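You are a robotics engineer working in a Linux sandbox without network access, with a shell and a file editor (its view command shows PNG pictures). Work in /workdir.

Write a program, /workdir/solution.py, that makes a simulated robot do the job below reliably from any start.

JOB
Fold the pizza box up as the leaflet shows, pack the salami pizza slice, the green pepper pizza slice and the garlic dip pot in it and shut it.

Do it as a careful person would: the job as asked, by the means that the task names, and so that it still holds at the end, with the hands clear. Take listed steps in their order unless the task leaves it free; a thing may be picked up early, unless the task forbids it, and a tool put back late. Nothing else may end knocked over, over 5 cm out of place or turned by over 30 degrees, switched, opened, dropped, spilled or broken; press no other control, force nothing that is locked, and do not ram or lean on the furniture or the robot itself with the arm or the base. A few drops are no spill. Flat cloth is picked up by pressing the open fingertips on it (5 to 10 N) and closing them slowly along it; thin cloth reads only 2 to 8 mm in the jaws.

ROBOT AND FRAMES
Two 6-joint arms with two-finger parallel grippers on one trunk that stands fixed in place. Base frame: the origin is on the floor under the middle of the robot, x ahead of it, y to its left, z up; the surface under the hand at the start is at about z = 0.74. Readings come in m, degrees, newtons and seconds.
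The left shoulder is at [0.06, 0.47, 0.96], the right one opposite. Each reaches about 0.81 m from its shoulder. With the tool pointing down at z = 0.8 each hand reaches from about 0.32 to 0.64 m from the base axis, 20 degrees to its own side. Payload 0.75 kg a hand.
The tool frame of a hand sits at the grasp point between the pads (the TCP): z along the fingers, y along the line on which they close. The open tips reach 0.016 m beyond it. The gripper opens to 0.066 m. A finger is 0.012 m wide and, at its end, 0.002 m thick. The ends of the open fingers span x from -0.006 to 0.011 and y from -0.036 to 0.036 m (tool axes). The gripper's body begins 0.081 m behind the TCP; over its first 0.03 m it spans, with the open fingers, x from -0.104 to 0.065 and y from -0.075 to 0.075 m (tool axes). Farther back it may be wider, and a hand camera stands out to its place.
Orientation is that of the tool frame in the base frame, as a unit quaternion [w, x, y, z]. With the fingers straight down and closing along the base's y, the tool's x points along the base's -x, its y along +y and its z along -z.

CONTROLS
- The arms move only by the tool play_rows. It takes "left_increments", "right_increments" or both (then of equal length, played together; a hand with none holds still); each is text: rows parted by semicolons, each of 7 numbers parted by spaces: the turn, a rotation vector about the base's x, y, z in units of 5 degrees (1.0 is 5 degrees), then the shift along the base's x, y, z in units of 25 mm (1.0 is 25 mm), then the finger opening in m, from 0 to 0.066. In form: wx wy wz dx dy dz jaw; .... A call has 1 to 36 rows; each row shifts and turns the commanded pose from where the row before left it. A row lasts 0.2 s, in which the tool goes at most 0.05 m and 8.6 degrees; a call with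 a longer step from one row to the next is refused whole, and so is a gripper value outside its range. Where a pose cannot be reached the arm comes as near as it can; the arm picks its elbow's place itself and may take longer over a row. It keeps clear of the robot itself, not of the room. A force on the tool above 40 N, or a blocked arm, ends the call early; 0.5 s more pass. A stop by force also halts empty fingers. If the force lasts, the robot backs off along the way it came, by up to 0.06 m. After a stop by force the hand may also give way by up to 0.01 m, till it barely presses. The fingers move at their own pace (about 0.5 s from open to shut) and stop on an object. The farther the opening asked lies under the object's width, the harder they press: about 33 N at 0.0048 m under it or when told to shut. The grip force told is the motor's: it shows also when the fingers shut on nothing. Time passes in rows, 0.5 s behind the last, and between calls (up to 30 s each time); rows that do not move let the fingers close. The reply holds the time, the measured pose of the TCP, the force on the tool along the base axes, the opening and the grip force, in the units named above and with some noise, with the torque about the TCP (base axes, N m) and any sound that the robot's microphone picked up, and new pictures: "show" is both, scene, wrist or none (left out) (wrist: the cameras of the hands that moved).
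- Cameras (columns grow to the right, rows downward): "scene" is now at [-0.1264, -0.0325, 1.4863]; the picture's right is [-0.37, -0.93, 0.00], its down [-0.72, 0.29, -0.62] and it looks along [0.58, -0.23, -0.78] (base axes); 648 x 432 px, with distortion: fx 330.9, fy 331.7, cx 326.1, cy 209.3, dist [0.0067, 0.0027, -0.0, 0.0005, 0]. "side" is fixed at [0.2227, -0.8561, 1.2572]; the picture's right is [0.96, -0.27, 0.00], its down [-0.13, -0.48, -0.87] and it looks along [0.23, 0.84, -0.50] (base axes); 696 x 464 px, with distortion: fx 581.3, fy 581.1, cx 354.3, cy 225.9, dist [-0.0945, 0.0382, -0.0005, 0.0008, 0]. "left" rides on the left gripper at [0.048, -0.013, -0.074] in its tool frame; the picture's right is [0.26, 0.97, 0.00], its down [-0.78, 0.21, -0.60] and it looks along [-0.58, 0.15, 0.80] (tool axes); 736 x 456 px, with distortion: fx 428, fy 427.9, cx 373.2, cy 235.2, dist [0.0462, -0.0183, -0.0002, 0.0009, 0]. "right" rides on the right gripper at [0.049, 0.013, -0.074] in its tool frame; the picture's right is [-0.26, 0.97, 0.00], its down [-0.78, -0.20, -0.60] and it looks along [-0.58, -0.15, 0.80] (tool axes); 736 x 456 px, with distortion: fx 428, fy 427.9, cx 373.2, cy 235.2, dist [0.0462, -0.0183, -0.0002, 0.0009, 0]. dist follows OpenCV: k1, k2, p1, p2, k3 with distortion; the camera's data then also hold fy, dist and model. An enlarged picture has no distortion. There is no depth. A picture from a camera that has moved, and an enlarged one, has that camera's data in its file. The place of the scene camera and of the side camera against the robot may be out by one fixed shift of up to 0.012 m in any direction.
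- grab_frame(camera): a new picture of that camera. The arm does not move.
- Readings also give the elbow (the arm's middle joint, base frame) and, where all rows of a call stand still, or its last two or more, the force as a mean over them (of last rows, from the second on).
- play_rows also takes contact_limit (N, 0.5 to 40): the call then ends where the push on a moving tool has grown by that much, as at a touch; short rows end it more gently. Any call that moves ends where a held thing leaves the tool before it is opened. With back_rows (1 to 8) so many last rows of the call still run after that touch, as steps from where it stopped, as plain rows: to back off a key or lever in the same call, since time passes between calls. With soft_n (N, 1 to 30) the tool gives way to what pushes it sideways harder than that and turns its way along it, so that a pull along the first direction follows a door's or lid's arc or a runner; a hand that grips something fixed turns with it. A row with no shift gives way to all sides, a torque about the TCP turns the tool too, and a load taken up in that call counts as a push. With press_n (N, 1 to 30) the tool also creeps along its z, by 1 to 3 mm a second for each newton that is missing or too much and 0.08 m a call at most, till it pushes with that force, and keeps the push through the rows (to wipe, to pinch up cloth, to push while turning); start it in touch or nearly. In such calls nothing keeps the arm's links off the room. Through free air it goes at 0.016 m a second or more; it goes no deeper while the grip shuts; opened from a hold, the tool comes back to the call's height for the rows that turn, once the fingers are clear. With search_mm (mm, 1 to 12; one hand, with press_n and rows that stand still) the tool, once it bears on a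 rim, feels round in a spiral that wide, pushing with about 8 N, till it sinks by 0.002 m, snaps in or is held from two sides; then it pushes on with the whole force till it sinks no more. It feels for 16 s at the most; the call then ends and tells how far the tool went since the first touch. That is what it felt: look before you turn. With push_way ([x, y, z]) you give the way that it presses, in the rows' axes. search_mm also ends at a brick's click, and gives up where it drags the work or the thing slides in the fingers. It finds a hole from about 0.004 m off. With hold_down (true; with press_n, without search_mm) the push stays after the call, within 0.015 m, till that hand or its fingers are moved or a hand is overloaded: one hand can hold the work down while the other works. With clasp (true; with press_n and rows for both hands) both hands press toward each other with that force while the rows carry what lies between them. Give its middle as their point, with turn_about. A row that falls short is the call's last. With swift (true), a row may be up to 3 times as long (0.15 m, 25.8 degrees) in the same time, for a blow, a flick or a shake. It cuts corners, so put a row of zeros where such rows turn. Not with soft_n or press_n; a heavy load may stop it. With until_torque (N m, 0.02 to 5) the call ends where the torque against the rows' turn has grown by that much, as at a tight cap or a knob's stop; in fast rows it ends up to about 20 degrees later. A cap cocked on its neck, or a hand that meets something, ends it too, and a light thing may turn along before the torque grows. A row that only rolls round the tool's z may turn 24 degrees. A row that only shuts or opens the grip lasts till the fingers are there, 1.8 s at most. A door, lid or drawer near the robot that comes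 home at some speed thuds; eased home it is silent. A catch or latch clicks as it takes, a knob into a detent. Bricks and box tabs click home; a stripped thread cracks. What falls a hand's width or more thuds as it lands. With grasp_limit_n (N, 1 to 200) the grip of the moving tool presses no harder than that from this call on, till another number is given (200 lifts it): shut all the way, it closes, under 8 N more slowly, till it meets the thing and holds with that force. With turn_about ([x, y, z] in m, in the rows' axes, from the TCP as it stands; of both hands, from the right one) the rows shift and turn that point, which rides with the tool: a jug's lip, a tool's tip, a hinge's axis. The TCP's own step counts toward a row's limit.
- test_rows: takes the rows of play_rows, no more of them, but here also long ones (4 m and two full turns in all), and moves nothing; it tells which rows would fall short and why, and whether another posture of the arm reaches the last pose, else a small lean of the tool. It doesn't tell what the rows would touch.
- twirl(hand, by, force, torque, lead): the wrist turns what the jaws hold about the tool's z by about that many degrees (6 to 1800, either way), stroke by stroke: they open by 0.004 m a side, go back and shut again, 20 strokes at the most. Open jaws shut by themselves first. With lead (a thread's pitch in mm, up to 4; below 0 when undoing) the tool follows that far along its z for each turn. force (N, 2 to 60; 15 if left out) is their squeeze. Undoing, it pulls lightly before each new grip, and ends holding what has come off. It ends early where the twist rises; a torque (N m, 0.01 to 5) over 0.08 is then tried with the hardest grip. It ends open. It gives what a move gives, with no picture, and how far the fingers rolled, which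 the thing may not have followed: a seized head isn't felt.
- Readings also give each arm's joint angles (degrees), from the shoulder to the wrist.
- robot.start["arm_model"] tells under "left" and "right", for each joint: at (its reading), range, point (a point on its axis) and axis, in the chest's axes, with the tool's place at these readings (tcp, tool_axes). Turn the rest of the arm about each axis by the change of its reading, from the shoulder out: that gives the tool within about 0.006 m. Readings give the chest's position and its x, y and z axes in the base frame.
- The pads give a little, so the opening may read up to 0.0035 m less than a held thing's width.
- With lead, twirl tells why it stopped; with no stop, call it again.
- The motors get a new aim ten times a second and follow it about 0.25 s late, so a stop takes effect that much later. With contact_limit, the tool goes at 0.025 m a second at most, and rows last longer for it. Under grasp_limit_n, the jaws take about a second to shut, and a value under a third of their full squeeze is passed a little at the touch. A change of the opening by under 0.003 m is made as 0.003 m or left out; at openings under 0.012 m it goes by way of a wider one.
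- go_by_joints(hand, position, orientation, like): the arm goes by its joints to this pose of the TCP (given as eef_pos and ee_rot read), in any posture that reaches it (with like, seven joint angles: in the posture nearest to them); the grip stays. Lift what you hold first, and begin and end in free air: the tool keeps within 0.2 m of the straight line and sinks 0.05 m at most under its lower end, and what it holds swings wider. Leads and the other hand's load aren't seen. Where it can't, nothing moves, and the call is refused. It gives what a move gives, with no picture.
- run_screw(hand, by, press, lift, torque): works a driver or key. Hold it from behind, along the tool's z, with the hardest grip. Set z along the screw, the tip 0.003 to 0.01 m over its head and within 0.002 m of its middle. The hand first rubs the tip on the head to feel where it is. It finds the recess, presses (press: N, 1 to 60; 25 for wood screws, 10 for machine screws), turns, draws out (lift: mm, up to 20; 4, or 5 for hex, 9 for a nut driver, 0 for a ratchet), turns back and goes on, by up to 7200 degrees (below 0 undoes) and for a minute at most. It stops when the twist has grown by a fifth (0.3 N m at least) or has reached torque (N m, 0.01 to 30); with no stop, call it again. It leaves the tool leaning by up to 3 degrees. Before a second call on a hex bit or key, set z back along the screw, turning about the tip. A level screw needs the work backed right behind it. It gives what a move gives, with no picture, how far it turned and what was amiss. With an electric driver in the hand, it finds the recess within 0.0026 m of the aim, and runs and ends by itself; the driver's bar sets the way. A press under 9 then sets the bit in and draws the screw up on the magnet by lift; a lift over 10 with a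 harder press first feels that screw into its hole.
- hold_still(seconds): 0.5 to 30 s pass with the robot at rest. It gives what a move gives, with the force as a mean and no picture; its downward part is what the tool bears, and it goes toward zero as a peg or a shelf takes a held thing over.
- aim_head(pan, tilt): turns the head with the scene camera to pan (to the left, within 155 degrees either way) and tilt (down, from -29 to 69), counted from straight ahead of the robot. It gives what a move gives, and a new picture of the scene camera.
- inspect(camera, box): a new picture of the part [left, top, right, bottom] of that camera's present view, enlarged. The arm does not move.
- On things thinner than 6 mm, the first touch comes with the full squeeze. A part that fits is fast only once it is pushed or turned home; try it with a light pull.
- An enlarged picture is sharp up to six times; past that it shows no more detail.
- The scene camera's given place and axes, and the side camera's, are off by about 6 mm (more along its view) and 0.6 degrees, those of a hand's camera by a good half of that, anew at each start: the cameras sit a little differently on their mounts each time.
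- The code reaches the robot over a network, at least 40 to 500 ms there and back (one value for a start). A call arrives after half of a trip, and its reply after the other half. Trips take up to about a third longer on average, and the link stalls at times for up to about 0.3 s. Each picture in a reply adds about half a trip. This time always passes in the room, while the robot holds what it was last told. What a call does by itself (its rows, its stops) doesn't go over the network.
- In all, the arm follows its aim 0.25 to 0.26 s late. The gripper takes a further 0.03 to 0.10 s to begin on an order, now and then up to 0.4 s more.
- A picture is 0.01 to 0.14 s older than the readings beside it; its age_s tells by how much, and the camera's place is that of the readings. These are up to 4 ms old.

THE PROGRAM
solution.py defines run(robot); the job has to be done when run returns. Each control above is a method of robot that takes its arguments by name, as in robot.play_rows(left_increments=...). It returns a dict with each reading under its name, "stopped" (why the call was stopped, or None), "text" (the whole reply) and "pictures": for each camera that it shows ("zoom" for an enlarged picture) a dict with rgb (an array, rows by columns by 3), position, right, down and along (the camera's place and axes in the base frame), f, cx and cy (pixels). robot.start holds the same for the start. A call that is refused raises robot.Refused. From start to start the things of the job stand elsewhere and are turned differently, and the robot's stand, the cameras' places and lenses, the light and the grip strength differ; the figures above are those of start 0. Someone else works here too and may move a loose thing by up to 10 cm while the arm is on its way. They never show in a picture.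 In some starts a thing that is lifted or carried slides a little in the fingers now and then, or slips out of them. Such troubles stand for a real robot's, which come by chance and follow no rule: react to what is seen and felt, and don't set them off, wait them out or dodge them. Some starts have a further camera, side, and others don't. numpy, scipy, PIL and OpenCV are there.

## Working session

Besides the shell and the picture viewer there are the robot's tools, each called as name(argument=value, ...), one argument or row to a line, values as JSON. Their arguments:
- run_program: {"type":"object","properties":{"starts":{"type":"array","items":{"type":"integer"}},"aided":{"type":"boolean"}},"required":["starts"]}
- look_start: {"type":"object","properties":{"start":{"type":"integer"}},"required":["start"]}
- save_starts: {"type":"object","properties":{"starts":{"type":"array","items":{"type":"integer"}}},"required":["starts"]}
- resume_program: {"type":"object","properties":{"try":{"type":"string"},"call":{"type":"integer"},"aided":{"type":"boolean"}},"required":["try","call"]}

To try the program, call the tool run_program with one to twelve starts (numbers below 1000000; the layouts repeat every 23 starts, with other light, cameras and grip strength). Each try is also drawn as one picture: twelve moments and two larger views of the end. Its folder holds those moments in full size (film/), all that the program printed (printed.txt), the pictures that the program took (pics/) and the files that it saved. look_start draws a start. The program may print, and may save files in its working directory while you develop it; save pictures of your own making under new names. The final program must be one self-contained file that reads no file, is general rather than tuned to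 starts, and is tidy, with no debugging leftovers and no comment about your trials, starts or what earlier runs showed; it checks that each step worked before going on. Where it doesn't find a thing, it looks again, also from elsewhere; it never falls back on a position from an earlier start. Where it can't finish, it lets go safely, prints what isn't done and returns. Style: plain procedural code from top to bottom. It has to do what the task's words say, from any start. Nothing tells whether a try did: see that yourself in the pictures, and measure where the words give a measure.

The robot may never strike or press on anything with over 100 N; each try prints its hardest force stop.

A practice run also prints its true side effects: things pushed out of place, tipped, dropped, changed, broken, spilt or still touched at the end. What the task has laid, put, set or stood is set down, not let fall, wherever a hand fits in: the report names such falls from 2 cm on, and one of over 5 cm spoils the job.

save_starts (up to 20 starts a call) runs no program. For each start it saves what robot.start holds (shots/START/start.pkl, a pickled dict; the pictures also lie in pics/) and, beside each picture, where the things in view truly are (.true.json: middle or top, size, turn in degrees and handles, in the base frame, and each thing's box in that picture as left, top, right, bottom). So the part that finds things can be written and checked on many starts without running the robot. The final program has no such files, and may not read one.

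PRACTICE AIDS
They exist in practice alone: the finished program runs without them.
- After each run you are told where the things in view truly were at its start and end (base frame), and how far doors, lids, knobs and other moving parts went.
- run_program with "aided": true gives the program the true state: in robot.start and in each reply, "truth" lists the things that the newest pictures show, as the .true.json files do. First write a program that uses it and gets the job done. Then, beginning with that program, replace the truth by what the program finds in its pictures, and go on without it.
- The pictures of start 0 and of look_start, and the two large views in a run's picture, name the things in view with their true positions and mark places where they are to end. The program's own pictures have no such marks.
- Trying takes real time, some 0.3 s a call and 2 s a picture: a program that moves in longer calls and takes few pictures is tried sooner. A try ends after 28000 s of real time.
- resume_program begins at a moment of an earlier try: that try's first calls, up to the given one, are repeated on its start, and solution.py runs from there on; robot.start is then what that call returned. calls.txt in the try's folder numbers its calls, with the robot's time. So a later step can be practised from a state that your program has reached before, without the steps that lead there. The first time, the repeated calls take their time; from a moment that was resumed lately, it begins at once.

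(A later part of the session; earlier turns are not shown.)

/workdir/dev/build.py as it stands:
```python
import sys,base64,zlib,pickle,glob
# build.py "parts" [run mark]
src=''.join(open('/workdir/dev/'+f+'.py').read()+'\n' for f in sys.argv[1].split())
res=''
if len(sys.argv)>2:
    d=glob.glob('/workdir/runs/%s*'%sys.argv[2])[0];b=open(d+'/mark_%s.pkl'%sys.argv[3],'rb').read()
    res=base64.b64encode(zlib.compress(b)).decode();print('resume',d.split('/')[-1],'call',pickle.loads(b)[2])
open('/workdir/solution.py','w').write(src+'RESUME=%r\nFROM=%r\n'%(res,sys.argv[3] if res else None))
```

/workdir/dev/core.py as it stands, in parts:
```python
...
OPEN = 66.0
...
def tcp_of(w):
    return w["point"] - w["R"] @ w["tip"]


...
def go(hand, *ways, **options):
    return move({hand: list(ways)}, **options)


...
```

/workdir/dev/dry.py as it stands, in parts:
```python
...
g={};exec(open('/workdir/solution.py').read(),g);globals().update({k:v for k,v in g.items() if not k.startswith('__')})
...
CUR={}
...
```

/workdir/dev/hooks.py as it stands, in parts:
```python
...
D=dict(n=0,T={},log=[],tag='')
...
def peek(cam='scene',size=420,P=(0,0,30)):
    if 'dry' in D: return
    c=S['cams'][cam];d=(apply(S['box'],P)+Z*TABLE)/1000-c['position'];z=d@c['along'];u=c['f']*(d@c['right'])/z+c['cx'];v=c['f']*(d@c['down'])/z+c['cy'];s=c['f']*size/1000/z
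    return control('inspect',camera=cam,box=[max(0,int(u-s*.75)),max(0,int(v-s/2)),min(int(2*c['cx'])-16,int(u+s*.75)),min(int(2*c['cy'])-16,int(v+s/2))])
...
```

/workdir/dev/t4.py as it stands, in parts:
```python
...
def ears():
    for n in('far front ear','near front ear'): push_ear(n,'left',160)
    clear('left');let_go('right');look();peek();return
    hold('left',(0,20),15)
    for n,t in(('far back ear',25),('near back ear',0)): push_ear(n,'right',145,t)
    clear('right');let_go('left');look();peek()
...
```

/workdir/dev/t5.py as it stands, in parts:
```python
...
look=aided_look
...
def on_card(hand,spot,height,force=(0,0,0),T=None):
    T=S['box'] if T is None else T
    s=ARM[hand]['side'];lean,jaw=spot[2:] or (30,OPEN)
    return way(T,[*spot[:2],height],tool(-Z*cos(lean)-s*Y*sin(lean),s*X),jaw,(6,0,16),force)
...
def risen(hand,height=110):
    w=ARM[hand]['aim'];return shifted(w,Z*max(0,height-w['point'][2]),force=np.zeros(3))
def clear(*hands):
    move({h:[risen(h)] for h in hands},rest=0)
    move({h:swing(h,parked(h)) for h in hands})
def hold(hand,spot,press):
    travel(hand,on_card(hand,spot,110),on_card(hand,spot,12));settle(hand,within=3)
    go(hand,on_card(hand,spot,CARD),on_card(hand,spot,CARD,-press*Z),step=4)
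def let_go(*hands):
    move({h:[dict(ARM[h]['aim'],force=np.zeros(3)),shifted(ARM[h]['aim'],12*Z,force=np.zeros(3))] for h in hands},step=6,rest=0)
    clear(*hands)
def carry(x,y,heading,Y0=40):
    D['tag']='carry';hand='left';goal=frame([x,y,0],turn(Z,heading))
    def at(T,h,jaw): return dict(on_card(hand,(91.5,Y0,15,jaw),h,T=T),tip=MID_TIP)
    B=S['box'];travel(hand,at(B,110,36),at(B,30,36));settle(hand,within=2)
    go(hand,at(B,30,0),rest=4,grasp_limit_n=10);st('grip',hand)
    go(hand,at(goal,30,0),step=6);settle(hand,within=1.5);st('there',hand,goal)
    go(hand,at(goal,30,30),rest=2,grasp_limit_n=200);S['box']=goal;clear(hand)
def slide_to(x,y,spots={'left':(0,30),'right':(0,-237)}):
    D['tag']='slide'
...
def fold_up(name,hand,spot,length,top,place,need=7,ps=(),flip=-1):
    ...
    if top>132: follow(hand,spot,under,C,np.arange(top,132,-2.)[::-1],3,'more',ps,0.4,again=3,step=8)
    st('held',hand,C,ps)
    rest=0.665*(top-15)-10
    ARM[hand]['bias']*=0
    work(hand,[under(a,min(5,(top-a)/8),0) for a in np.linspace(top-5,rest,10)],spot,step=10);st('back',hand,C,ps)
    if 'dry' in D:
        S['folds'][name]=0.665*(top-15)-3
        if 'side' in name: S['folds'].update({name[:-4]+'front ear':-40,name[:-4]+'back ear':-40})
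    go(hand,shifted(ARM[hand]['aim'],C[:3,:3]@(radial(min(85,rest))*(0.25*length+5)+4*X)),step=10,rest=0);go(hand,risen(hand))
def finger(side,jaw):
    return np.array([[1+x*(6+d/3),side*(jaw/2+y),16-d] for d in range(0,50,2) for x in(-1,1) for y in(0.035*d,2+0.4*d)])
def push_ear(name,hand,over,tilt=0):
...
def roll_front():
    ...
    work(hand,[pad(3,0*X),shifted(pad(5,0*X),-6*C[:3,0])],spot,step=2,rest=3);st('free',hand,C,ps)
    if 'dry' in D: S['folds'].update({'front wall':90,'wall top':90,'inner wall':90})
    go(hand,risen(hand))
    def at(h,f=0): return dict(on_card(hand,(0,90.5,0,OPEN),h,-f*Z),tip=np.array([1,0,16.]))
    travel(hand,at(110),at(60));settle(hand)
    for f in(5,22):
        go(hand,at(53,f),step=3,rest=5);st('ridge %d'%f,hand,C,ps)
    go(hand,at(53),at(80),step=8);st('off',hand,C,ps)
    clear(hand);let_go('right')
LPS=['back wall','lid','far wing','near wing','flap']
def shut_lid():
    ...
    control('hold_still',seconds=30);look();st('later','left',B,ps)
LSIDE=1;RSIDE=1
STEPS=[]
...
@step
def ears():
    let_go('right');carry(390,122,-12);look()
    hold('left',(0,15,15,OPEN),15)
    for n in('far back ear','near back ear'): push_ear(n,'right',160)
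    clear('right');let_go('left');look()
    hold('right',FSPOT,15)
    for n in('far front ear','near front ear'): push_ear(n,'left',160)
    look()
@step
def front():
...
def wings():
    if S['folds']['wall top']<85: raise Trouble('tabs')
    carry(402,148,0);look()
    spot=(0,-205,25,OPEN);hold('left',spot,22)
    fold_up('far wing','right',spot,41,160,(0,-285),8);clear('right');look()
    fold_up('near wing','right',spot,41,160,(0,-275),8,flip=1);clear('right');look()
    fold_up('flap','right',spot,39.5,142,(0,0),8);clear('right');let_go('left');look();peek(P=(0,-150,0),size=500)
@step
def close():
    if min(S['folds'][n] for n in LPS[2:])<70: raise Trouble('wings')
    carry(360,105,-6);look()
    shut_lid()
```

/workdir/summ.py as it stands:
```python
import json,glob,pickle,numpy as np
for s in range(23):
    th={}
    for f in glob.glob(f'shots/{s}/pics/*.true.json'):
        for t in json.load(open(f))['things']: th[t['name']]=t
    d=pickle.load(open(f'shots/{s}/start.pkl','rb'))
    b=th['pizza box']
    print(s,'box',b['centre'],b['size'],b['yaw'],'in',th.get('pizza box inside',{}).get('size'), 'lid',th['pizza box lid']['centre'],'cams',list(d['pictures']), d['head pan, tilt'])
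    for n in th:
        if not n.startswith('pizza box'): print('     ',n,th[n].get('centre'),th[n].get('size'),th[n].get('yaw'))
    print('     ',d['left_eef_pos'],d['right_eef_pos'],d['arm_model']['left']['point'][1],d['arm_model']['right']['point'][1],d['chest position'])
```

```bash
cd /workdir/dev; cat dry.py; cat vis0.py; cat cal3.py; cat kin0.py; cd ..; cat lg.sh last.sh tc.py; ls runs | tail -40
```

```text
# dry run of solution.py's main with ideal arms: reach, joint limits, clearances
import sys,os,pickle,numpy as np
from scipy.spatial import cKDTree
os.makedirs('/tmp/dry',exist_ok=True);os.chdir('/tmp/dry')
g={};exec(open('/workdir/solution.py').read(),g);globals().update({k:v for k,v in g.items() if not k.startswith('__')})
st0=pickle.load(open('/workdir/shots/15/start.pkl','rb'))
def boxpts(x,y,z,d=8):
    a=[np.linspace(lo,hi,max(2,int((hi-lo)/d)+1)) for lo,hi in(x,y,z)];P=np.array(np.meshgrid(*a)).reshape(3,-1).T
    return P[np.any([(P[:,i]==a[i][0])|(P[:,i]==a[i][-1]) for i in range(3)],0)]
BODY=np.vstack([boxpts((-30,30),(-75,75),(-105,-81)),boxpts((-110,-30),(-25,25),(-135,-81)),boxpts((40,65),(-20,20),(-90,-64)),boxpts((-30,30),(-30,30),(-230,-105),12)])
def fingers(j):
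    o=[]
    for z in np.arange(16,-81,-4):
        t=min(1,(16-z)/48);w=6+16*t;th=2+19*t
        for s in(1,-1):
            for x in np.linspace(-w,w,5)+1: o+=[(x,s*(j/2+(16-z)*0.035),z),(x,s*(j/2+th),z)]
    return np.array(o)
def cloud(h,q,j):
    p,R,_=kinematics(h,q);m=ARM[h]['model'];w=p-R[:,2]*200
    Q=turn(unit(m['axis'][0]),q[0]-m['at'][0]);sh=np.array(m['point'][1])*1000
    e=S['chest']+sh+Q@turn(unit(m['axis'][1]),q[1]-m['at'][1])@(np.array(m['point'][3])*1000-sh)
    return BODY@R.T+p,fingers(j)@R.T+p,np.linspace(e,w,20)
def paneld(P):
    best=(999,'')
    for n,(_,_,_,o) in PANELS.items():
        L=unapply(panel_frame(n,S['box'],S['folds']),P);o=np.array(o);lo=np.r_[o.min(0),0];hi=np.r_[o.max(0),3]
        best=min(best,(np.linalg.norm(np.maximum(0,np.maximum(lo-L,L-hi)),axis=1).min(),n))
    return best
REC={}
def row_for(h,w):
    q=solve_joints(h,tcp_of(w),w['R'],ARM[h]['q']);ARM[h]['q']=q;ARM[h]['aim']=w;REC.setdefault(h,[]).append((q,w));return ''
CUR={}
def control(name,**kw):
    if name!='play_rows': return dict(stopped=None,pictures={})
    f=sys._getframe(1)
    while f.f_code.co_name in('move','go','settle','travel'): f=f.f_back
    f0=f.f_code.co_name
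    n=max(map(len,REC.values()));hh=999;out={h:dict(lim=999,reach=0,tab=999,pan=(999,''),fin=(999,''),x=0,jump=0) for h in REC}
    for k in range(n):
        for h in REC:
            q,w=REC[h][k];CUR[h]=cloud(h,q,w['jaw']);o=out[h];rg=np.array(ARM[h]['model']['range'])[JOINTS]
            o['lim']=min(o['lim'],np.min(np.r_[q-rg[:,0],rg[:,1]-q]));o['reach']=max(o['reach'],np.linalg.norm(tcp_of(w)-w['R'][:,2]*200-S['chest']-[60,470*ARM[h]['side'],0]))
            B=CUR[h][0];o['tab']=min(o['tab'],B[:,2].min(),(B[B[:,0]<195,2]-90).min(initial=999));o['pan']=min(o['pan'],paneld(B));F=CUR[h][1];o['low']=min(o.get('low',99),F[:,2].min());F=F[F[:,2]>25]
            if f0 in('hold','let_go'): o['fin']=min(o['fin'],paneld(F))
            o['x']=max(o['x'],(B[:,0]-0.4*B[:,2]).max())
            if k: o['jump']=max(o['jump'],np.abs(q-REC[h][k-1][0]).max())
        if len(CUR)==2:
            a,b=[np.vstack(CUR[h][:2]) for h in HANDS];ta,tb=cKDTree(a),cKDTree(b)
            hh=min(hh,ta.query(b)[0].min(),ta.query(CUR['right'][2])[0].min()-30,tb.query(CUR['left'][2])[0].min()-30)
    f=sys._getframe(1)
    while f.f_code.co_name in('move','go','settle','travel'): f=f.f_back
    s=''
    for h,o in out.items():
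        bad=[('lim %d'%o['lim'])*int(o['lim']<6),('reach %d'%o['reach'])*int(o['reach']>600),('tab %d'%o['tab'])*int(o['tab']<20),('pan %d %s'%o['pan'])*int(o['pan'][0]<15),('fin %d %s'%o['fin'])*int(o['fin'][0]<12),('x %d'%o['x'])*int(o['x']>595),('jump %d'%o['jump'])*int(o['jump']>20),('LOW %d'%o['low'])*int(o['low']<-5)]
        if any(bad) or VERB: s+=' | %s %s %s'%(h[0],' '.join(b for b in bad if b),np.round(ARM[h]['q']).astype(int))
        p,R,_=kinematics(h,ARM[h]['q']);x=Rotation.from_matrix(R).as_quat();r=S['reply'];q7=np.zeros(7);q7[JOINTS]=ARM[h]['q']
        r.update({h+'_eef_pos':(p+Z*TABLE)/1000,h+'_ee_rot':[x[3],*x[:3]],h+'_joint angles':q7,h+'_finger_gap':max(0,ARM[h]['aim']['jaw'])/1000})
    if (s or hh<15) and D.setdefault("np",[]).append(1) is None and len(D["np"])<(400 if VERB else 100): print(D['tag'],f.f_code.co_name,f.f_lineno-OFF,'hh %d'%hh,s)
    REC.clear();return dict(stopped=None,pictures={})
OFF=open('/workdir/solution.py').read().split('def set_offsets')[0].count('\n');VERB='-v' in sys.argv
g.update(row_for=row_for,control=control,note=lambda *a:None,mark=lambda n:None,FROM=None);D['dry']=1
class Rb: start=st0
wake(Rb);S['box']=frame([431,124,0],turn(Z,-2));S['folds']={p:0 for p in PANELS}
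g['main']()
import numpy as np,cv2,pickle,json,glob
from scipy.spatial.transform import Rotation as Rot
from scipy.optimize import least_squares
from scipy.spatial import cKDTree
np.set_printoptions(precision=2,suppress=True,linewidth=200)
def rv(v): return Rot.from_rotvec(v).as_matrix()
def qmat(q): return Rot.from_quat([q[1],q[2],q[3],q[0]]).as_matrix()
def rotvec(R): return Rot.from_matrix(R).as_rotvec()
HALF=[(0,200.2),(32,200.2),(34,203.1),(66,203.1),(68,200.2),(86,200.2),(89,146.8),(92.5,146.8),(92.5,96),(95,94),(95,153.5),(128.5,153.5),(138.8,133),(138.8,94),(140.6,94),(140.6,-94),(138.5,-94),(138.5,-130),(128.5,-149.3),(94.5,-149.3),(94.5,-94),(91.3,-96),(91.3,-146),(87.5,-146),(87.5,-152),(95,-153.5),(101,-156.5),(109,-163),(118.5,-176),(128,-197),(128,-305.5),(87.5,-321),(87.5,-328),(81.5,-329),(70.5,-368.3),(0,-368.3)]
OUT=np.array(HALF+[(-x,y) for x,y in HALF[-2:0:-1]])/1000
SL=[np.array([(s*32,88.2),(s*68.5,88.2),(s*68.5,92.8),(s*32,92.8)])[::s]/1000 for s in(1,-1)]
def samp(poly,d=0.0005):
    P=[];N=[]
    for a,b in zip(poly,np.roll(poly,-1,0)):
        L=np.linalg.norm(b-a);n=max(1,int(L/d));t=(np.arange(n)+.5)/n
        P.append(a+(b-a)*t[:,None]);N.append(np.tile([-(b-a)[1]/L,(b-a)[0]/L],(n,1)))
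    return np.vstack(P),np.vstack(N)
MP,MN=[np.vstack(x) for x in zip(*[samp(p) for p in [OUT]+SL])]
TREE=cKDTree(MP)
def K(c): return np.array([[c['f'],0,c['cx']],[0,c.get('fy',c['f']),c['cy']],[0,0,1.]])
def camR(c):
    R=np.array([c['right'],c['down'],c['along']]).T
    u,s,vt=np.linalg.svd(R);return u@vt
def rays(c,uv):
    x=cv2.undistortPoints(np.array(uv,float).reshape(-1,1,2),K(c),np.array(c.get('dist',np.zeros(5)),float)).reshape(-1,2)
    return np.c_[x,np.ones(len(x))]
def proj(c,P,p=None,R=None):
    if p is None: p,R=np.array(c['position']),camR(c)
    d=(np.array(P).reshape(-1,3)-p)@R
    return cv2.projectPoints(d,np.zeros(3),np.zeros(3),K(c),np.array(c.get('dist',np.zeros(5)),float))[0].reshape(-1,2)
def edges(rgb):
    f=cv2.GaussianBlur(rgb.astype('f4'),(0,0),0.8); r,g,b=f[...,0],f[...,1],f[...,2]
    m=((r-g)>0.02*(r+g))&(r>70)&(r>b*1.1)
    lvl=np.median((r-g)[m]); rl=np.median(r[m])
    m=((r-g)>0.35*lvl)&(r>0.55*rl)&(r>b*1.1)
    dark=cv2.morphologyEx((f.max(2)<0.62*rl).astype('u1'),cv2.MORPH_OPEN,np.ones((13,13),'u1'))
    dark=cv2.dilate(dark,np.ones((13,13),'u1'))
    m=m.astype('u1'); cs,_=cv2.findContours(m,cv2.RETR_LIST,cv2.CHAIN_APPROX_NONE)
    uv=np.vstack([c[:,0] for c in cs if len(c)>40]); H,W=m.shape
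    ok=(uv[:,0]>3)&(uv[:,1]>4)&(uv[:,0]<W-4)&(uv[:,1]<H-4)&(dark[uv[:,1],uv[:,0]]==0)
    return uv[ok][::2].astype(float)
def onplane(d,p,R,z=0.743):
    w=d@R.T; t=(z-p[2])/np.minimum(w[:,2],-1e-3); return p+w*t[:,None],t/np.maximum(-w[:,2],0.05)**.5
from kin0 import *
import sys
run=sys.argv[1]
L=pickle.load(open(run+'/log.pkl','rb')); am=L[0]['arm_model']
idx=[i for i,d in enumerate(L) if d.get('name')=='grab_frame']
fs=[f for f in sorted(glob.glob(run+'/pics/*_left.png')+glob.glob(run+'/pics/*_right.png')) if '/000_' not in f]
T={t['name']:t for d in L for t in d['truth']}
c0=np.array(T['pizza box']['centre']); dd=c0-T['pizza box lid flap']['centre']; a=np.arctan2(dd[1],dd[0])-np.pi/2
Rb=rv([0,0,a])
for h in('left','right'):
    V=[];m=am[h]
    for i,f in zip(idx,fs):
        if L[i]['kw']['camera']!=h: continue
        c=L[i]['pictures'][h]; e=L[i-1]; im=cv2.imread(f); uv=edges(im[:,:,::-1])[::2]
        tp,tR=np.array(e[h+'_eef_pos']),qmat(e[h+'_ee_rot']); q=np.array(e[h+'_joint angles'])[J]
        Jm=jac(m,q); lag=np.linalg.solve(Jm,np.r_[L[i]['cmd'][h][0]-tp,rotvec(L[i]['cmd'][h][1]@tR.T)])
        V.append(dict(d=rays(c,uv),p=np.array(c['position']),R=camR(c),tp=tp,tR=tR,J=Jm,g=grav(m,q),q=q,im=im,c=c,uv=uv,lag=lag,n=L[i]['n']))
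    def cam(v,x,k):
        dq=x[:6]+x[12:18]*(v['g']-[0,7,3,0,0,0])
        D=v['J']@dq+x[18+6*k:24+6*k]; Q=rv(D[3:])
        return v['tp']+D[:3]+Q@(v['p']-v['tp']+v['tR']@x[6:9]),Q@rv(v['tR']@x[9:12])@v['R']
    def one(v,x,k,s):
        P,t=onplane(v['d'],*cam(v,x,k)); q=((P-c0)@Rb)[:,:2]; dist,j=TREE.query(q); dn=((q-MP[j])*MN[j]).sum(1)
        r=np.where(dist<0.001,dn,dist*np.sign(dn))/t*428
        return np.sign(r)*np.sqrt(np.log1p((r/s)**2))
    x=np.zeros(18+6*len(V))
    for use_g in(0,1):
        def fun(y,s):
            x[:18]=y
            return np.r_[np.concatenate([one(v,x,k,s)*.5 for k,v in enumerate(V)]),y[:6]/.05,y[6:9]/.002,y[9:12]/.005,y[12:18]/(.05 if use_g else 1e-5)]
        y=x[:18].copy()
        for s in(20,10,5,2.5): o=least_squares(fun,y,args=(s,),x_scale=[.01]*6+[.001]*3+[.01]*3+[.001]*6,max_nfev=25);y=o.x
        x[:18]=y
        print(h,o.cost,np.degrees(y[:6]),y[6:9]*1000,np.degrees(y[9:12]),np.degrees(y[12:]))
    for k,v in enumerate(V):
        def fun(y,s):
            x[18+6*k:24+6*k]=y; return np.r_[one(v,x,k,s),y[:3]/.001,y[3:]/.004]
        y=np.zeros(6); i0=np.mean(abs(fun(y,1.5))<1)
        for s in(5,2.5,1.5): o=least_squares(fun,y,args=(s,),x_scale=[.001]*3+[.01]*3,max_nfev=25);y=o.x
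        print(v['n'],'inl %.2f %.2f'%(i0,np.mean(abs(o.fun)<1)),y[:3]*1000,np.degrees(y[3:]),'dq',np.degrees(np.linalg.solve(v['J'],y)),'lag',np.degrees(v['lag']))
        im=v['im']
        for u in v['uv']: cv2.circle(im,tuple(u.astype(int)),1,(0,0,255),-1)
        P=np.c_[MP,np.full(len(MP),.002)]@Rb.T+c0; p,R=cam(v,x,k); P=P[((P-p)@R)[:,2]>np.linalg.norm(P-p,axis=1)*.65]
        for u in proj(v['c'],P[::4],p,R): cv2.circle(im,tuple(u.astype(int)),1,(255,0,0),-1)
        cv2.imwrite(f'/tmp/o_{h}{k}.png',im)
from vis0 import *
J=[0,1,3,4,5,6]
def fk(m,q):
    R=np.eye(3);t=np.array([0,0,0.96]);P=[];A=[]
    for k,j in enumerate(J):
        a=np.array(m['axis'][j]);a=a/np.linalg.norm(a);p=np.array(m['point'][j])
        P.append(R@p+t);A.append(R@a)
        Q=rv(a*np.radians(q[k]-m['at'][j])); t=t+R@(p-Q@p);R=R@Q
    return R@np.array(m['tcp'])+t,R@np.array(m['tool_axes']).T,np.array(P),np.array(A)
def jac(m,q):
    p,R,P,A=fk(m,q); return np.vstack([np.cross(A,p-P).T,A.T])
def ik(m,p,R,q):
    q=np.array(q,float)
    for i in range(20):
        p1,R1,_,_=fk(m,q); e=np.r_[p-p1,rotvec(R@R1.T)]
        Jm=jac(m,q); q+=np.degrees(np.linalg.solve(Jm.T@Jm+1e-6*np.eye(6),Jm.T@e))
    return q
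def grav(m,q):
    p,R,P,A=fk(m,q)
    ms=[((P[1]+P[2])/2,0.8,2),((P[2]+P[4])/2,0.75,3),(P[4]+0.5*(p-P[4]),0.8,6)]
    tau=np.zeros(6)
    for c,w,n in ms:
        for k in range(n): tau[k]+=A[k]@np.cross(c-P[k],[0,0,-9.81*w])
    return tau
d=$(sh /workdir/last.sh); cat $d/log.txt | sed 's/rot \[[^]]*\] //; s/  */ /g' | cut -c1-${1:-150}
ls -d /workdir/runs/* | sort | tail -1
import sys,pickle,glob,numpy as np
d=sorted(glob.glob('/workdir/runs/%s*'%sys.argv[1]))[0];L=pickle.load(open(d+'/log.pkl','rb'));a,b=int(sys.argv[2]),int(sys.argv[3])
names=sys.argv[4].split(',');last=None
for r in L:
    if a<=r['n']<=b:
        T=r['T'];v=[T.get(n,{}).get('now',0) for n in names]+[round(c*1000) for c in T['pizza box']['centre']]+[T['pizza box']['yaw']]
        if last is None or np.abs(np.array(v)-last).max()>0.9: print(r['n'],'%.0f'%r['time'],r['name'][:5],''.join(k[0] for k in r['kw'] if 'incr' in k),*v);last=np.array(v)
003_start0
004_start15
005_start15
006_start15
007_start15
008_start15
009_start15
010_start15
011_start15
012_start15
013_start15
014_start15
015_start15
016_start15
017_start15
018_start15
019_start15
020_start15
021_start15
022_start15
023_start15
024_start15
025_start15
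026_start15
027_start15
028_start15
029_start15
030_start15
031_start15
032_start15
```

View /workdir/start0/pics/000_scene.png

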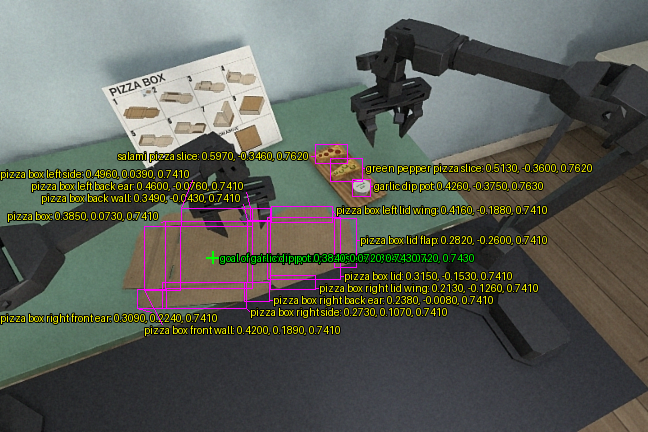

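```bash
cd /workdir/dev; python3 - <<'E'
s=open('t5.py').read()
s=s.replace("hold('left',(0,15,15,OPEN),15)","hold('left',(0,25,30,OPEN),15)")
s=s.replace("carry(390,122,-12)","carry(400,122,-10)")
s=s.replace("""    go(hand,risen(hand))
    def at(h,f=0): return dict(on_card(hand,(0,90.5""","""    go(hand,risen(hand));let_go('right')
    def at(h,f=0): return dict(on_card(hand,(0,90.5""")
s=s.replace("clear(hand);let_go('right')\nLPS","clear(hand)\nLPS")
s=s.replace("LSIDE=1;","LSIDE=-1;")
open('t5.py','w').write(s)
E
python3 build.py "core hooks t5 main"; time python3 dry.py | cut -c1-170 | head -70
```

```text
near back ear push_ear 115 hh 74  | r tab -7 [ 65  40  96  26  17 142]
near back ear push_ear 117 hh 94  | r tab -8 [ 57  38 100  39  18 122]
roll work 59 hh 60  | l pan 11 inner wall [ 26  31 105  36  42 -10]
far wing fold_up 81 hh 8 
far wing fold_up 82 hh 10 
far wing work 59 hh 6 
far wing work 59 hh 7 
near wing fold_up 81 hh 2 
near wing fold_up 82 hh 1 
near wing work 59 hh 1 
near wing work 59 hh 1  | r jump 20 [  52   26  126   98    5 -142]
near wing work 59 hh 14 
near wing work 59 hh 11 
near wing work 59 hh 11 
near wing work 59 hh 9 
near wing work 59 hh 9 
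near wing work 59 hh 9 
flap fold_up 81 hh 4 
flap fold_up 82 hh 7 
flap work 59 hh 9 
flap work 59 hh 6 
flap work 59 hh 14 
flap work 59 hh 13 
flap work 59 hh 12 
flap work 59 hh 9 
flap work 59 hh 5 
flap work 59 hh 0 
flap work 59 hh 1 
flap work 59 hh 2 
flap work 59 hh 1 
flap work 59 hh 1 
flap work 59 hh 0 
lid shut_lid 192 hh 44  | l pan 0 flap [ 13  24 123  66  50 -45]
lid shut_lid 194 hh 123  | r pan 8 lid [55 50 65 34 33 38]
lid let_go 29 hh 56  | r fin 0 lid [55 52 64 35 33 37]
lid let_go 29 hh 552  | l fin 0 lid [ 24  26 120  72  45 -40]
real	0m21.651s
user	0m20.744s
sys	0m0.164s
```

```bash
cd /workdir/dev; python3 - <<'E'
s=open('t5.py').read()
s=s.replace("spot=(0,-205,25,OPEN);hold('left',spot,22)","spot=(0,-210,40,0);hold('left',spot,22)")
s=s.replace("41,160,(0,-275),8,flip=1)","41,160,(0,-285),8,flip=-1)")
open('t5.py','w').write(s)
E
python3 build.py "core hooks t5 main"; time python3 dry.py | cut -c1-170 | head -70;  python3 dry.py -v | grep -E "near back ear|near wing" | cut -c1-170 | head -70
```

```text
near back ear push_ear 115 hh 74  | r tab -7 [ 65  40  96  26  17 142]
near back ear push_ear 117 hh 94  | r tab -8 [ 57  38 100  39  18 122]
roll work 59 hh 60  | l pan 11 inner wall [ 26  31 105  36  42 -10]
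carry hold 27 hh 298  | l pan 13 far back ear [ 49  55  70  50  33 -79]
far wing work 59 hh 30  | l pan 13 far back ear [ 49  55  70  50  33 -79]
far wing work 59 hh 33  | l pan 13 far back ear [ 49  55  70  50  33 -79]
far wing work 59 hh 60  | l pan 13 far back ear [ 49  55  70  50  33 -79]
far wing work 59 hh 58  | l pan 13 far back ear [ 49  55  70  50  33 -79]
far wing work 59 hh 56  | l pan 13 far back ear [ 49  55  70  50  33 -79]
far wing work 59 hh 56  | l pan 13 far back ear [ 49  55  70  50  33 -79]
far wing work 59 hh 56  | l pan 13 far back ear [ 49  55  70  50  33 -79]
far wing work 59 hh 55  | l pan 13 far back ear [ 49  55  70  50  33 -79]
far wing work 59 hh 54  | l pan 13 far back ear [ 49  55  70  50  33 -79]
far wing work 59 hh 53  | l pan 13 far back ear [ 49  55  70  50  33 -79]
far wing work 59 hh 47  | l pan 13 far back ear [ 49  55  70  50  33 -79]
far wing work 59 hh 45  | l pan 13 far back ear [ 49  55  70  50  33 -79]
far wing work 59 hh 45  | l pan 13 far back ear [ 49  55  70  50  33 -79]
far wing work 59 hh 45  | l pan 13 far back ear [ 49  55  70  50  33 -79]
far wing work 59 hh 45  | l pan 13 far back ear [ 49  55  70  50  33 -79]
near wing work 59 hh 30  | l pan 13 far back ear [ 49  55  70  50  33 -79]
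near wing work 59 hh 33  | r jump 21 [ 51  25 128 108   6  27] | l pan 13 far back ear [ 49  55  70  50  33 -79]
near wing work 59 hh 60  | l pan 13 far back ear [ 49  55  70  50  33 -79]
near wing work 59 hh 58  | l pan 13 far back ear [ 49  55  70  50  33 -79]
near wing work 59 hh 56  | l pan 13 far back ear [ 49  55  70  50  33 -79]
near wing work 59 hh 56  | l pan 13 far back ear [ 49  55  70  50  33 -79]
near wing work 59 hh 56  | l pan 13 far back ear [ 49  55  70  50  33 -79]
near wing work 59 hh 56  | l pan 13 far back ear [ 49  55  70  50  33 -79]
near wing work 59 hh 54  | l pan 13 far back ear [ 49  55  70  50  33 -79]
near wing work 59 hh 53  | l pan 13 far back ear [ 49  55  70  50  33 -79]
near wing work 59 hh 47  | l pan 13 far back ear [ 49  55  70  50  33 -79]
near wing work 59 hh 45  | l pan 13 far back ear [ 49  55  70  50  33 -79]
near wing work 59 hh 45  | l pan 13 far back ear [ 49  55  70  50  33 -79]
near wing work 59 hh 45  | l pan 13 far back ear [ 49  55  70  50  33 -79]
near wing work 59 hh 45  | l pan 13 far back ear [ 49  55  70  50  33 -79]
flap work 59 hh 40  | l pan 13 far back ear [ 49  55  70  50  33 -79]
flap work 59 hh 40  | l pan 13 far back ear [ 49  55  70  50  33 -79]
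flap work 59 hh 55  | l pan 13 far back ear [ 49  55  70  50  33 -79]
flap work 59 hh 52  | l pan 13 far back ear [ 49  55  70  50  33 -79]
flap work 59 hh 48  | l pan 13 far back ear [ 49  55  70  50  33 -79]
flap work 59 hh 48  | l pan 13 far back ear [ 49  55  70  50  33 -79]
flap work 59 hh 47  | l pan 13 far back ear [ 49  55  70  50  33 -79]
flap work 59 hh 42  | l pan 13 far back ear [ 49  55  70  50  33 -79]
flap work 59 hh 31  | l pan 13 far back ear [ 49  55  70  50  33 -79]
flap work 59 hh 21  | l pan 13 far back ear [ 49  55  70  50  33 -79]
flap work 59 hh 14  | l pan 13 far back ear [ 49  55  70  50  33 -79]
flap work 59 hh 13  | l pan 13 far back ear [ 49  55  70  50  33 -79]
flap work 59 hh 12  | l pan 13 far back ear [ 49  55  70  50  33 -79]
flap work 59 hh 11  | l pan 13 far back ear [ 49  55  70  50  33 -79]
flap work 59 hh 12  | l pan 13 far back ear [ 49  55  70  50  33 -79]
flap let_go 29 hh 295  | l pan 13 far back ear [ 49  53  71  49  34 -77]
lid shut_lid 192 hh 44  | l pan 0 flap [ 13  24 123  66  50 -45]
lid shut_lid 194 hh 123  | r pan 8 lid [55 50 65 34 33 38]
lid let_go 29 hh 56  | r fin 0 lid [55 52 64 35 33 37]
lid let_go 29 hh 552  | l fin 0 lid [ 24  26 120  72  45 -40]
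near back ear push_ear 115 hh 74  | r tab -7 [ 65  40  96  26  17 142]
near back ear push_ear 117 hh 94  | r tab -8 [ 57  38 100  39  18 122]
near back ear push_ear 117 hh 86  | r  [ 55  41  94  36  21 124]
near back ear push_ear 117 hh 55  | r  [ 56  46  83  28  26 133]
near back ear push_ear 117 hh 32  | r  [ 58  49  76  23  28 140]
near back ear push_ear 118 hh 36  | r  [ 54  31  89  23  34 138]
near back ear clear 23 hh 87  | r  [ 54  31  89  23  35 138]
near back ear clear 24 hh 103  | r  [  9 -17 130   0  67   0]
near back ear let_go 29 hh 471  | l  [  32   36  102   46   40 -104]
near back ear clear 23 hh 454  | l  [ 32  24 100  37  50 -91]
near back ear clear 24 hh 467  | l  [  9 -17 130   0  67   0]
near back ear hold 26 hh 241  | r  [ 54  54  70  42  25 -60]
near back ear hold 27 hh 272  | r  [ 54  55  70  43  24 -61]
near wing fold_up 81 hh 23  | r  [ 58  31 106 -10  44 163]
near wing fold_up 82 hh 27  | r  [ 58  32 106 -10  43 163]
near wing work 59 hh 30  | r  [ 57  33 105 -10  43 162] | l pan 13 far back ear [ 49  55  70  50  33 -79]
near wing work 59 hh 33  | r jump 21 [ 51  25 128 108   6  27] | l pan 13 far back ear [ 49  55  70  50  33 -79]
near wing work 59 hh 60  | r  [ 51  24 128 100   6  35] | l pan 13 far back ear [ 49  55  70  50  33 -79]
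near wing work 59 hh 58  | r  [ 51  23 128  90   6  45] | l pan 13 far back ear [ 49  55  70  50  33 -79]
near wing work 59 hh 56  | r  [ 50  22 128  80   7  55] | l pan 13 far back ear [ 49  55  70  50  33 -79]
near wing work 59 hh 56  | r  [ 50  22 128  76   7  59] | l pan 13 far back ear [ 49  55  70  50  33 -79]
near wing work 59 hh 56  | r  [ 50  21 128  73   7  62] | l pan 13 far back ear [ 49  55  70  50  33 -79]
near wing work 59 hh 56  | r  [ 49  21 127  66   8  68] | l pan 13 far back ear [ 49  55  70  50  33 -79]
near wing work 59 hh 54  | r  [ 48  21 126  59   9  73] | l pan 13 far back ear [ 49  55  70  50  33 -79]
near wing work 59 hh 53  | r  [ 47  22 124  57  10  74] | l pan 13 far back ear [ 49  55  70  50  33 -79]
near wing work 59 hh 47  | r  [ 45  24 122  59  10  71] | l pan 13 far back ear [ 49  55  70  50  33 -79]
near wing work 59 hh 45  | r  [ 45  25 122  61  10  69] | l pan 13 far back ear [ 49  55  70  50  33 -79]
near wing work 59 hh 45  | r  [ 45  26 121  63  10  67] | l pan 13 far back ear [ 49  55  70  50  33 -79]
near wing work 59 hh 45  | r  [ 44  27 121  65  10  64] | l pan 13 far back ear [ 49  55  70  50  33 -79]
near wing work 59 hh 45  | r  [ 49  21 127  62   8  72] | l pan 13 far back ear [ 49  55  70  50  33 -79]
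near wing fold_up 101 hh 56  | r  [ 50  18 127  48   9  86]
near wing fold_up 101 hh 58  | r  [ 50   8 125  21  19 114]
near wing clear 23 hh 58  | r  [ 50   8 125  21  19 114]
near wing clear 24 hh 61  | r  [  9 -17 130   0  67   0]
real	0m22.219s
user	0m21.739s
sys	0m0.092s
```

```bash
cd /workdir/dev; python3 - <<'E'
s=open('dry.py').read()
s=s.replace("B=CUR[h][0];o['tab']","B=CUR[h][0]\n            if '-t' in sys.argv and (B[B[:,0]<195,2]-90).min(initial=999)<10: b=B[B[:,0]<195];print(D['tag'],tcp_of(w),b[b[:,2].argmin()],w['R'][:,2],w['R'][:,0])\n            o['tab']")
open('dry.py','w').write(s)
E
python3 dry.py -t | grep "near back ear \[" | head -5; grep -n platform -r /workdir/summ.py | head
```

```text
near back ear [268.1  34.2  27.1] [182.7 -18.2  82.2] [ 0.1  0.5 -0.9] [0.2 0.9 0.5]
near back ear [268.1  34.2  27.1] [182.7 -18.2  82.2] [ 0.1  0.5 -0.9] [0.2 0.9 0.5]
near back ear [271.9  29.7  26.9] [186.5 -22.8  82. ] [ 0.1  0.5 -0.9] [0.2 0.9 0.5]
near back ear [275.8  25.1  26.6] [190.4 -27.4  81.8] [ 0.1  0.5 -0.9] [0.2 0.9 0.5]
near back ear [278.2  20.3  26.5] [192.7 -32.1  81.6] [ 0.1  0.5 -0.9] [0.2 0.9 0.5]
```

View /workdir/start0/pics/000_side.png

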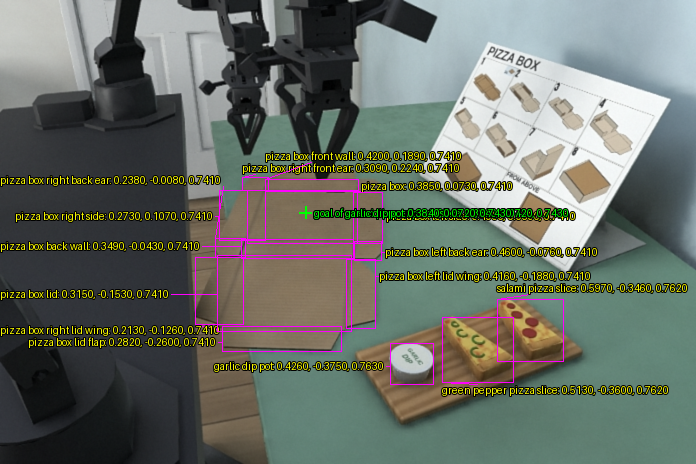

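```bash
cd /workdir; for r in 022 023 024 025 026 027 028 029 030 031 032; do d=runs/${r}_start15; echo $r $(stat -c %y $d/log.txt | cut -c12-19) $(wc -l < $d/calls.txt) $(tail -1 $d/calls.txt | cut -c1-60); done; ls runs/032_start15 | head -30; head -5 runs/025_start15/calls.txt | cut -c1-150
```

```text
022 17:58:00 173 173 435.9 s play_rows
023 18:10:17 190 190 465.1 s inspect
024 18:20:25 187 187 460.3 s inspect
025 18:30:45 76 76 173.6 s inspect
026 18:40:21 121 121 299.3 s inspect
027 18:48:42 150 150 356.3 s inspect
028 19:26:50 145 145 353.8 s inspect
029 19:32:25 145 145 353.8 s inspect
030 19:34:13 160 160 386.7 s inspect
031 19:39:12 191 191 483.2 s play_rows
032 19:43:14 207 207 516.8 s inspect
calls.txt
film
film.png
log.pkl
log.txt
mark_over2.pkl
mark_over3.pkl
p192_scene.jpg
p206_scene.jpg
p207_zoom.jpg
pics
printed.txt
solution.py
1 1.4 s aim_head
2 2.0 s grab_frame
3 7.5 s play_rows
4 9.3 s play_rows
5 10.8 s play_rows
```

```bash
cd /workdir/dev; python3 - <<'E'
s=open('t5.py').read()
s=s.replace("let_go('right');carry(400,122,-10);look()\n    hold('left',(0,25,30,OPEN),15)\n    for n in('far back ear','near back ear'): push_ear(n,'right',160)",
"let_go('right');look()\n    hold('left',(0,25,30,OPEN),15)\n    push_ear('far back ear','right',160,8);push_ear('near back ear','right',160)")
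s=s.replace("""    spot=(0,-210,40,0);hold('left',spot,22)
    fold_up('far wing','right',spot,41,160,(0,-285),8);clear('right');look()
    fold_up('near wing','right',spot,41,160,(0,-285),8,flip=-1);clear('right');look()
""","""    spot=(0,-280,35,OPEN);hold('right',spot,22)
    fold_up('near wing','left',spot,41,160,(0,-215),8);clear('left');let_go('right');look()
@step
def wing2():
    spot=(0,-213,38,0);hold('left',spot,22)
    fold_up('far wing','right',spot,41,160,(0,-285),8);clear('right');look()
@step
def flap():
    spot=(0,-213,38,0)
""")
open('t5.py','w').write(s)
E
python3 build.py "core hooks t5 main"; time python3 dry.py | cut -c1-170 | head -70;  python3 dry.py -v | grep -E "far back ear p|near wing" | cut -c1-170 | head -70
```

```text
far back ear push_ear 115 hh 86  | r lim 0 [ 38  70  37  37  54 110]
far back ear push_ear 117 hh 104  | r lim 2 [ 39  54  69  42  42 101]
roll work 59 hh 60  | l pan 11 inner wall [ 27  29 110  38  36  -3]
near wing fold_up 81 hh 8  | l lim 3 reach 603 [ 68  67  34  -7  81 168]
near wing fold_up 82 hh 13  | l lim 2 [ 68  68  34  -7  80 168]
near wing work 59 hh 15  | l lim 1 [ 68  68  32  -7  81 167]
near wing work 59 hh 16  | l lim 5 pan 0 near side [ 66  46  83  -3  22 151]
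near wing work 59 hh 41  | l pan 3 near side [ 66  45  83  -3  23 151]
near wing work 59 hh 38  | l pan 8 near side [ 66  45  83  -3  23 151]
near wing work 59 hh 36  | l pan 12 near side [ 66  44  82  -3  24 150]
near wing work 59 hh 31  | l pan 13 near back ear [ 61  48  76   3  27 141]
near wing work 59 hh 32  | l pan 10 near back ear [ 61  48  76   3  27 141]
near wing work 59 hh 30  | l pan 11 near back ear [ 65  43  81  -1  26 148]
flap work 59 hh 14 
flap work 59 hh 6 
flap work 59 hh 5 
flap work 59 hh 4 
flap work 59 hh 4 
flap work 59 hh 4 
lid shut_lid 192 hh 44  | l pan 0 flap [ 13  24 123  66  50 -45]
lid shut_lid 194 hh 123  | r pan 8 lid [55 50 65 34 33 38]
lid let_go 29 hh 56  | r fin 0 lid [55 52 64 35 33 37]
lid let_go 29 hh 552  | l fin 0 lid [ 24  26 120  72  45 -40]
far back ear push_ear 115 hh 86  | r lim 0 [ 38  70  37  37  54 110]
far back ear push_ear 117 hh 104  | r lim 2 [ 39  54  69  42  42 101]
far back ear push_ear 117 hh 86  | r  [ 43  53  69  34  42 110]
far back ear push_ear 117 hh 55  | r  [ 46  57  61  30  44 118]
far back ear push_ear 117 hh 32  | r  [ 47  64  47  26  50 124]
far back ear push_ear 118 hh 36  | r  [ 44  43  68  28  51 120]
near wing fold_up 81 hh 8  | l lim 3 reach 603 [ 68  67  34  -7  81 168]
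near wing fold_up 82 hh 13  | l lim 2 [ 68  68  34  -7  80 168]
near wing work 59 hh 15  | l lim 1 [ 68  68  32  -7  81 167] | r  [  33   37  107   64   33 -111]
near wing work 59 hh 16  | l lim 5 pan 0 near side [ 66  46  83  -3  22 151] | r  [  33   37  107   64   33 -111]
near wing work 59 hh 41  | l pan 3 near side [ 66  45  83  -3  23 151] | r  [  33   37  107   64   33 -111]
near wing work 59 hh 38  | l pan 8 near side [ 66  45  83  -3  23 151] | r  [  33   37  107   64   33 -111]
near wing work 59 hh 36  | l pan 12 near side [ 66  44  82  -3  24 150] | r  [  33   37  107   64   33 -111]
near wing work 59 hh 36  | l  [ 66  44  82  -3  24 150] | r  [  33   37  107   64   33 -111]
near wing work 59 hh 36  | l  [ 66  44  82  -2  25 150] | r  [  33   37  107   64   33 -111]
near wing work 59 hh 34  | l  [ 65  43  82  -2  25 149] | r  [  33   37  107   64   33 -111]
near wing work 59 hh 31  | l  [ 64  44  80   0  26 147] | r  [  33   37  107   64   33 -111]
near wing work 59 hh 31  | l  [ 63  45  79   1  27 144] | r  [  33   37  107   64   33 -111]
near wing work 59 hh 30  | l  [ 62  46  77   2  27 143] | r  [  33   37  107   64   33 -111]
near wing work 59 hh 30  | l  [ 61  47  77   2  27 142] | r  [  33   37  107   64   33 -111]
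near wing work 59 hh 31  | l pan 13 near back ear [ 61  48  76   3  27 141] | r  [  33   37  107   64   33 -111]
near wing work 59 hh 32  | l pan 10 near back ear [ 61  48  76   3  27 141] | r  [  33   37  107   64   33 -111]
near wing work 59 hh 30  | l pan 11 near back ear [ 65  43  81  -1  26 148] | r  [  33   37  107   64   33 -111]
near wing fold_up 101 hh 36  | l  [ 65  41  82  -2  27 149]
near wing fold_up 101 hh 46  | l  [ 65  35  80  -1  36 148]
near wing clear 23 hh 47  | l  [ 65  35  80  -1  36 148]
near wing clear 24 hh 43  | l  [  9 -17 130   0  67   0]
near wing let_go 29 hh 464  | r  [  33   35  107   61   33 -109]
near wing clear 23 hh 448  | r  [ 33  22 105  47  42 -90]
near wing clear 24 hh 462  | r  [  9 -17 130   0  67   0]
near wing hold 26 hh 262  | l  [ 50  54  68  44  35 -72]
near wing hold 27 hh 291  | l  [ 50  55  68  45  34 -73]
real	0m21.928s
user	0m21.421s
sys	0m0.112s
```

```bash
cd /workdir/dev; python3 - <<'E'
s=open('t5.py').read()
a=s.index("    carry(402,148,0);look()");b=s.index("@step\ndef close")
s=s[:a]+"""    carry(*WPOSE);look()
    hold('left',WSPOT,22)
    fold_up('far wing','right',WSPOT,41,160,(0,-285),8);clear('right');look()
@step
def wing2():
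    fold_up('near wing','right',WSPOT,41,160,(0,-285),8);clear('right');look()
@step
def flap():
    fold_up('flap','right',WSPOT,39.5,142,(0,0),8);clear('right');let_go('left');look();peek(P=(0,-150,0),size=500)
"""+s[b:]
s=s.replace("LSIDE=-1;","WPOSE=(375,160,12);WSPOT=(0,-208,39,0);LSIDE=-1;")
open('t5.py','w').write(s)
s=open('dry.py').read()
s=s.replace("g['main']()","""if '-e' in sys.argv: exec(sys.argv[sys.argv.index('-e')+1],g)
else: g['main']()""")
s=s.replace("o['x']=max(","o['q4']=min(o.get('q4',99),q[4]);o['x']=max(").replace("('LOW %d'%o['low'])*int(o['low']<-5)","('LOW %d'%o['low'])*int(o['low']<-5),('q4 %d'%o['q4'])*int(o['q4']<13)")
open('dry.py','w').write(s)
E
python3 build.py "core hooks t5 main"; for p in "375,160,12" "385,160,12" "370,165,16"; do echo $p; python3 dry.py -e "WPOSE=($p);S['folds'].update({n:90 for n in PANELS if n not in LPS});wings();wing2();flap()" | cut -c1-120 | awk '!s[$1 $2 $3 $8 $9]++' | head -20; done
```

```text
375,160,12
far wing fold_up 81 hh 27  | r lim 0 reach 637 [ 39  71  26  -1  90 108]
far wing work 59 hh 36  | r lim -1 reach 626 [ 39  72  26  -1  89 109]
far wing clear 23 hh 58  | r lim 0 reach 606 [ 29  71  11  30 102 120]
near wing fold_up 81 hh 237  | r lim -6234 tab -407 x 650 jump 408 LOW -355 q4 -5933 [   13  6194    72   183 -5926   19
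near wing work 59 hh 29  | r lim -5454 q4 -5533 [   53  5524   281   531 -5533  -767]
near wing clear 23 hh 58  | r lim -5447 q4 -5530 [   42  5518   265   561 -5530  -770]
flap fold_up 81 hh 210  | r lim -5836 tab -120 jump 24 q4 -5941 [ -170  2622   153  1206 -5845  -334]
flap fold_up 81 hh 373  | r lim -5960 tab -180 jump 22 q4 -6065 [ -154  2533   127  1172 -6066  -343]
flap fold_up 81 hh 370  | r lim -6123 q4 -6228 [ -146  2460   126  1142 -6229  -338]
385,160,12
far wing fold_up 81 hh 22  | r lim -2 reach 645 [ 38  73  22  -1  92 108]
far wing work 59 hh 36  | r lim -3 reach 634 [ 38  74  22  -1  91 108]
far wing clear 23 hh 52  | r reach 614 [ 29  63  28  29  94 115]
flap work 59 hh 13 
370,165,16
far wing fold_up 81 hh 11  | r lim -2 reach 656 [ 39  73  22  -1  92 105]
far wing work 59 hh 31  | r lim -3 reach 646 [ 39  74  22  -1  91 105]
far wing clear 23 hh 50  | r lim 4 reach 631 [ 30  66  22  28  98 114]
flap work 59 hh 39  | r lim 5 [30 64 45 19 94  4]
flap work 59 hh 13  | r lim 3 [34 66 37 20 98  9]
flap work 59 hh 11  | r lim 2 [34 67 36 20 98 10]
```

```bash
cd /workdir/dev; python3 - <<'E'
s=open('t5.py').read()
s=s.replace("carry(*WPOSE);look()\n    hold('left',WSPOT,22)\n    fold_up('far wing','right',WSPOT,41,160,(0,-285),8);clear('right');look()",
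"carry(400,146,-2);look()\n    hold('left',WSPOT,22)\n    fold_up('far wing','right',WSPOT,41,160,(0,-285),8);clear('right');let_go('left');look()")
s=s.replace("def wing2():\n","def wing2():\n    carry(*WPOSE);look();hold('left',WSPOT,22)\n")
s=s.replace("WPOSE=(375,160,12);WSPOT=(0,-208,39,0)","WPOSE=(388,158,11);WSPOT=(0,-206,39,0)")
s=s.replace("def ears():\n    let_go('right');look()\n    hold('left',(0,25,30,OPEN),15)\n    push_ear('far back ear','right',160,8);push_ear('near back ear','right',160)\n    clear('right');let_go('left');look()\n",
"def ears():\n    let_go('right');look()\n    hold('left',(0,25,30,OPEN),15)\n    push_ear('near back ear','right',160);clear('right');let_go('left');carry(388,115,-6);look()\n    hold('left',(0,25,30,OPEN),15);push_ear('far back ear','right',160,5)\n    clear('right');let_go('left');look()\n@step\ndef ears2():\n")
open('t5.py','w').write(s)
E
python3 build.py "core hooks t5 main";  python3 dry.py | cut -c1-140 | awk '!s[$1 $2 $3 $8 $9]++' | head -30
```

```text
roll work 59 hh 60  | l pan 11 inner wall [ 28  29 110  38  38  -7]
carry hold 26 hh 268  | l pan 14 far back ear [ 50  53  72  48  35 -78]
carry hold 27 hh 297  | l pan 13 near back ear [ 50  54  71  49  34 -79]
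far wing work 59 hh 31  | l pan 13 near back ear [ 50  54  71  49  34 -79]
far wing let_go 29 hh 294  | l pan 13 near back ear [ 50  53  72  48  35 -78]
near wing work 59 hh 31  | l pan 13 far back ear [ 48  53  74  47  26 -68]
flap work 59 hh 41  | l pan 13 far back ear [ 48  53  74  47  26 -68]
flap let_go 29 hh 313  | l pan 13 far back ear [ 48  51  74  45  27 -67]
lid shut_lid 192 hh 44  | l pan 0 flap [ 13  24 123  66  50 -45]
lid shut_lid 194 hh 123  | r pan 8 lid [55 50 65 34 33 38]
lid let_go 29 hh 56  | r fin 0 lid [55 52 64 35 33 37]
```

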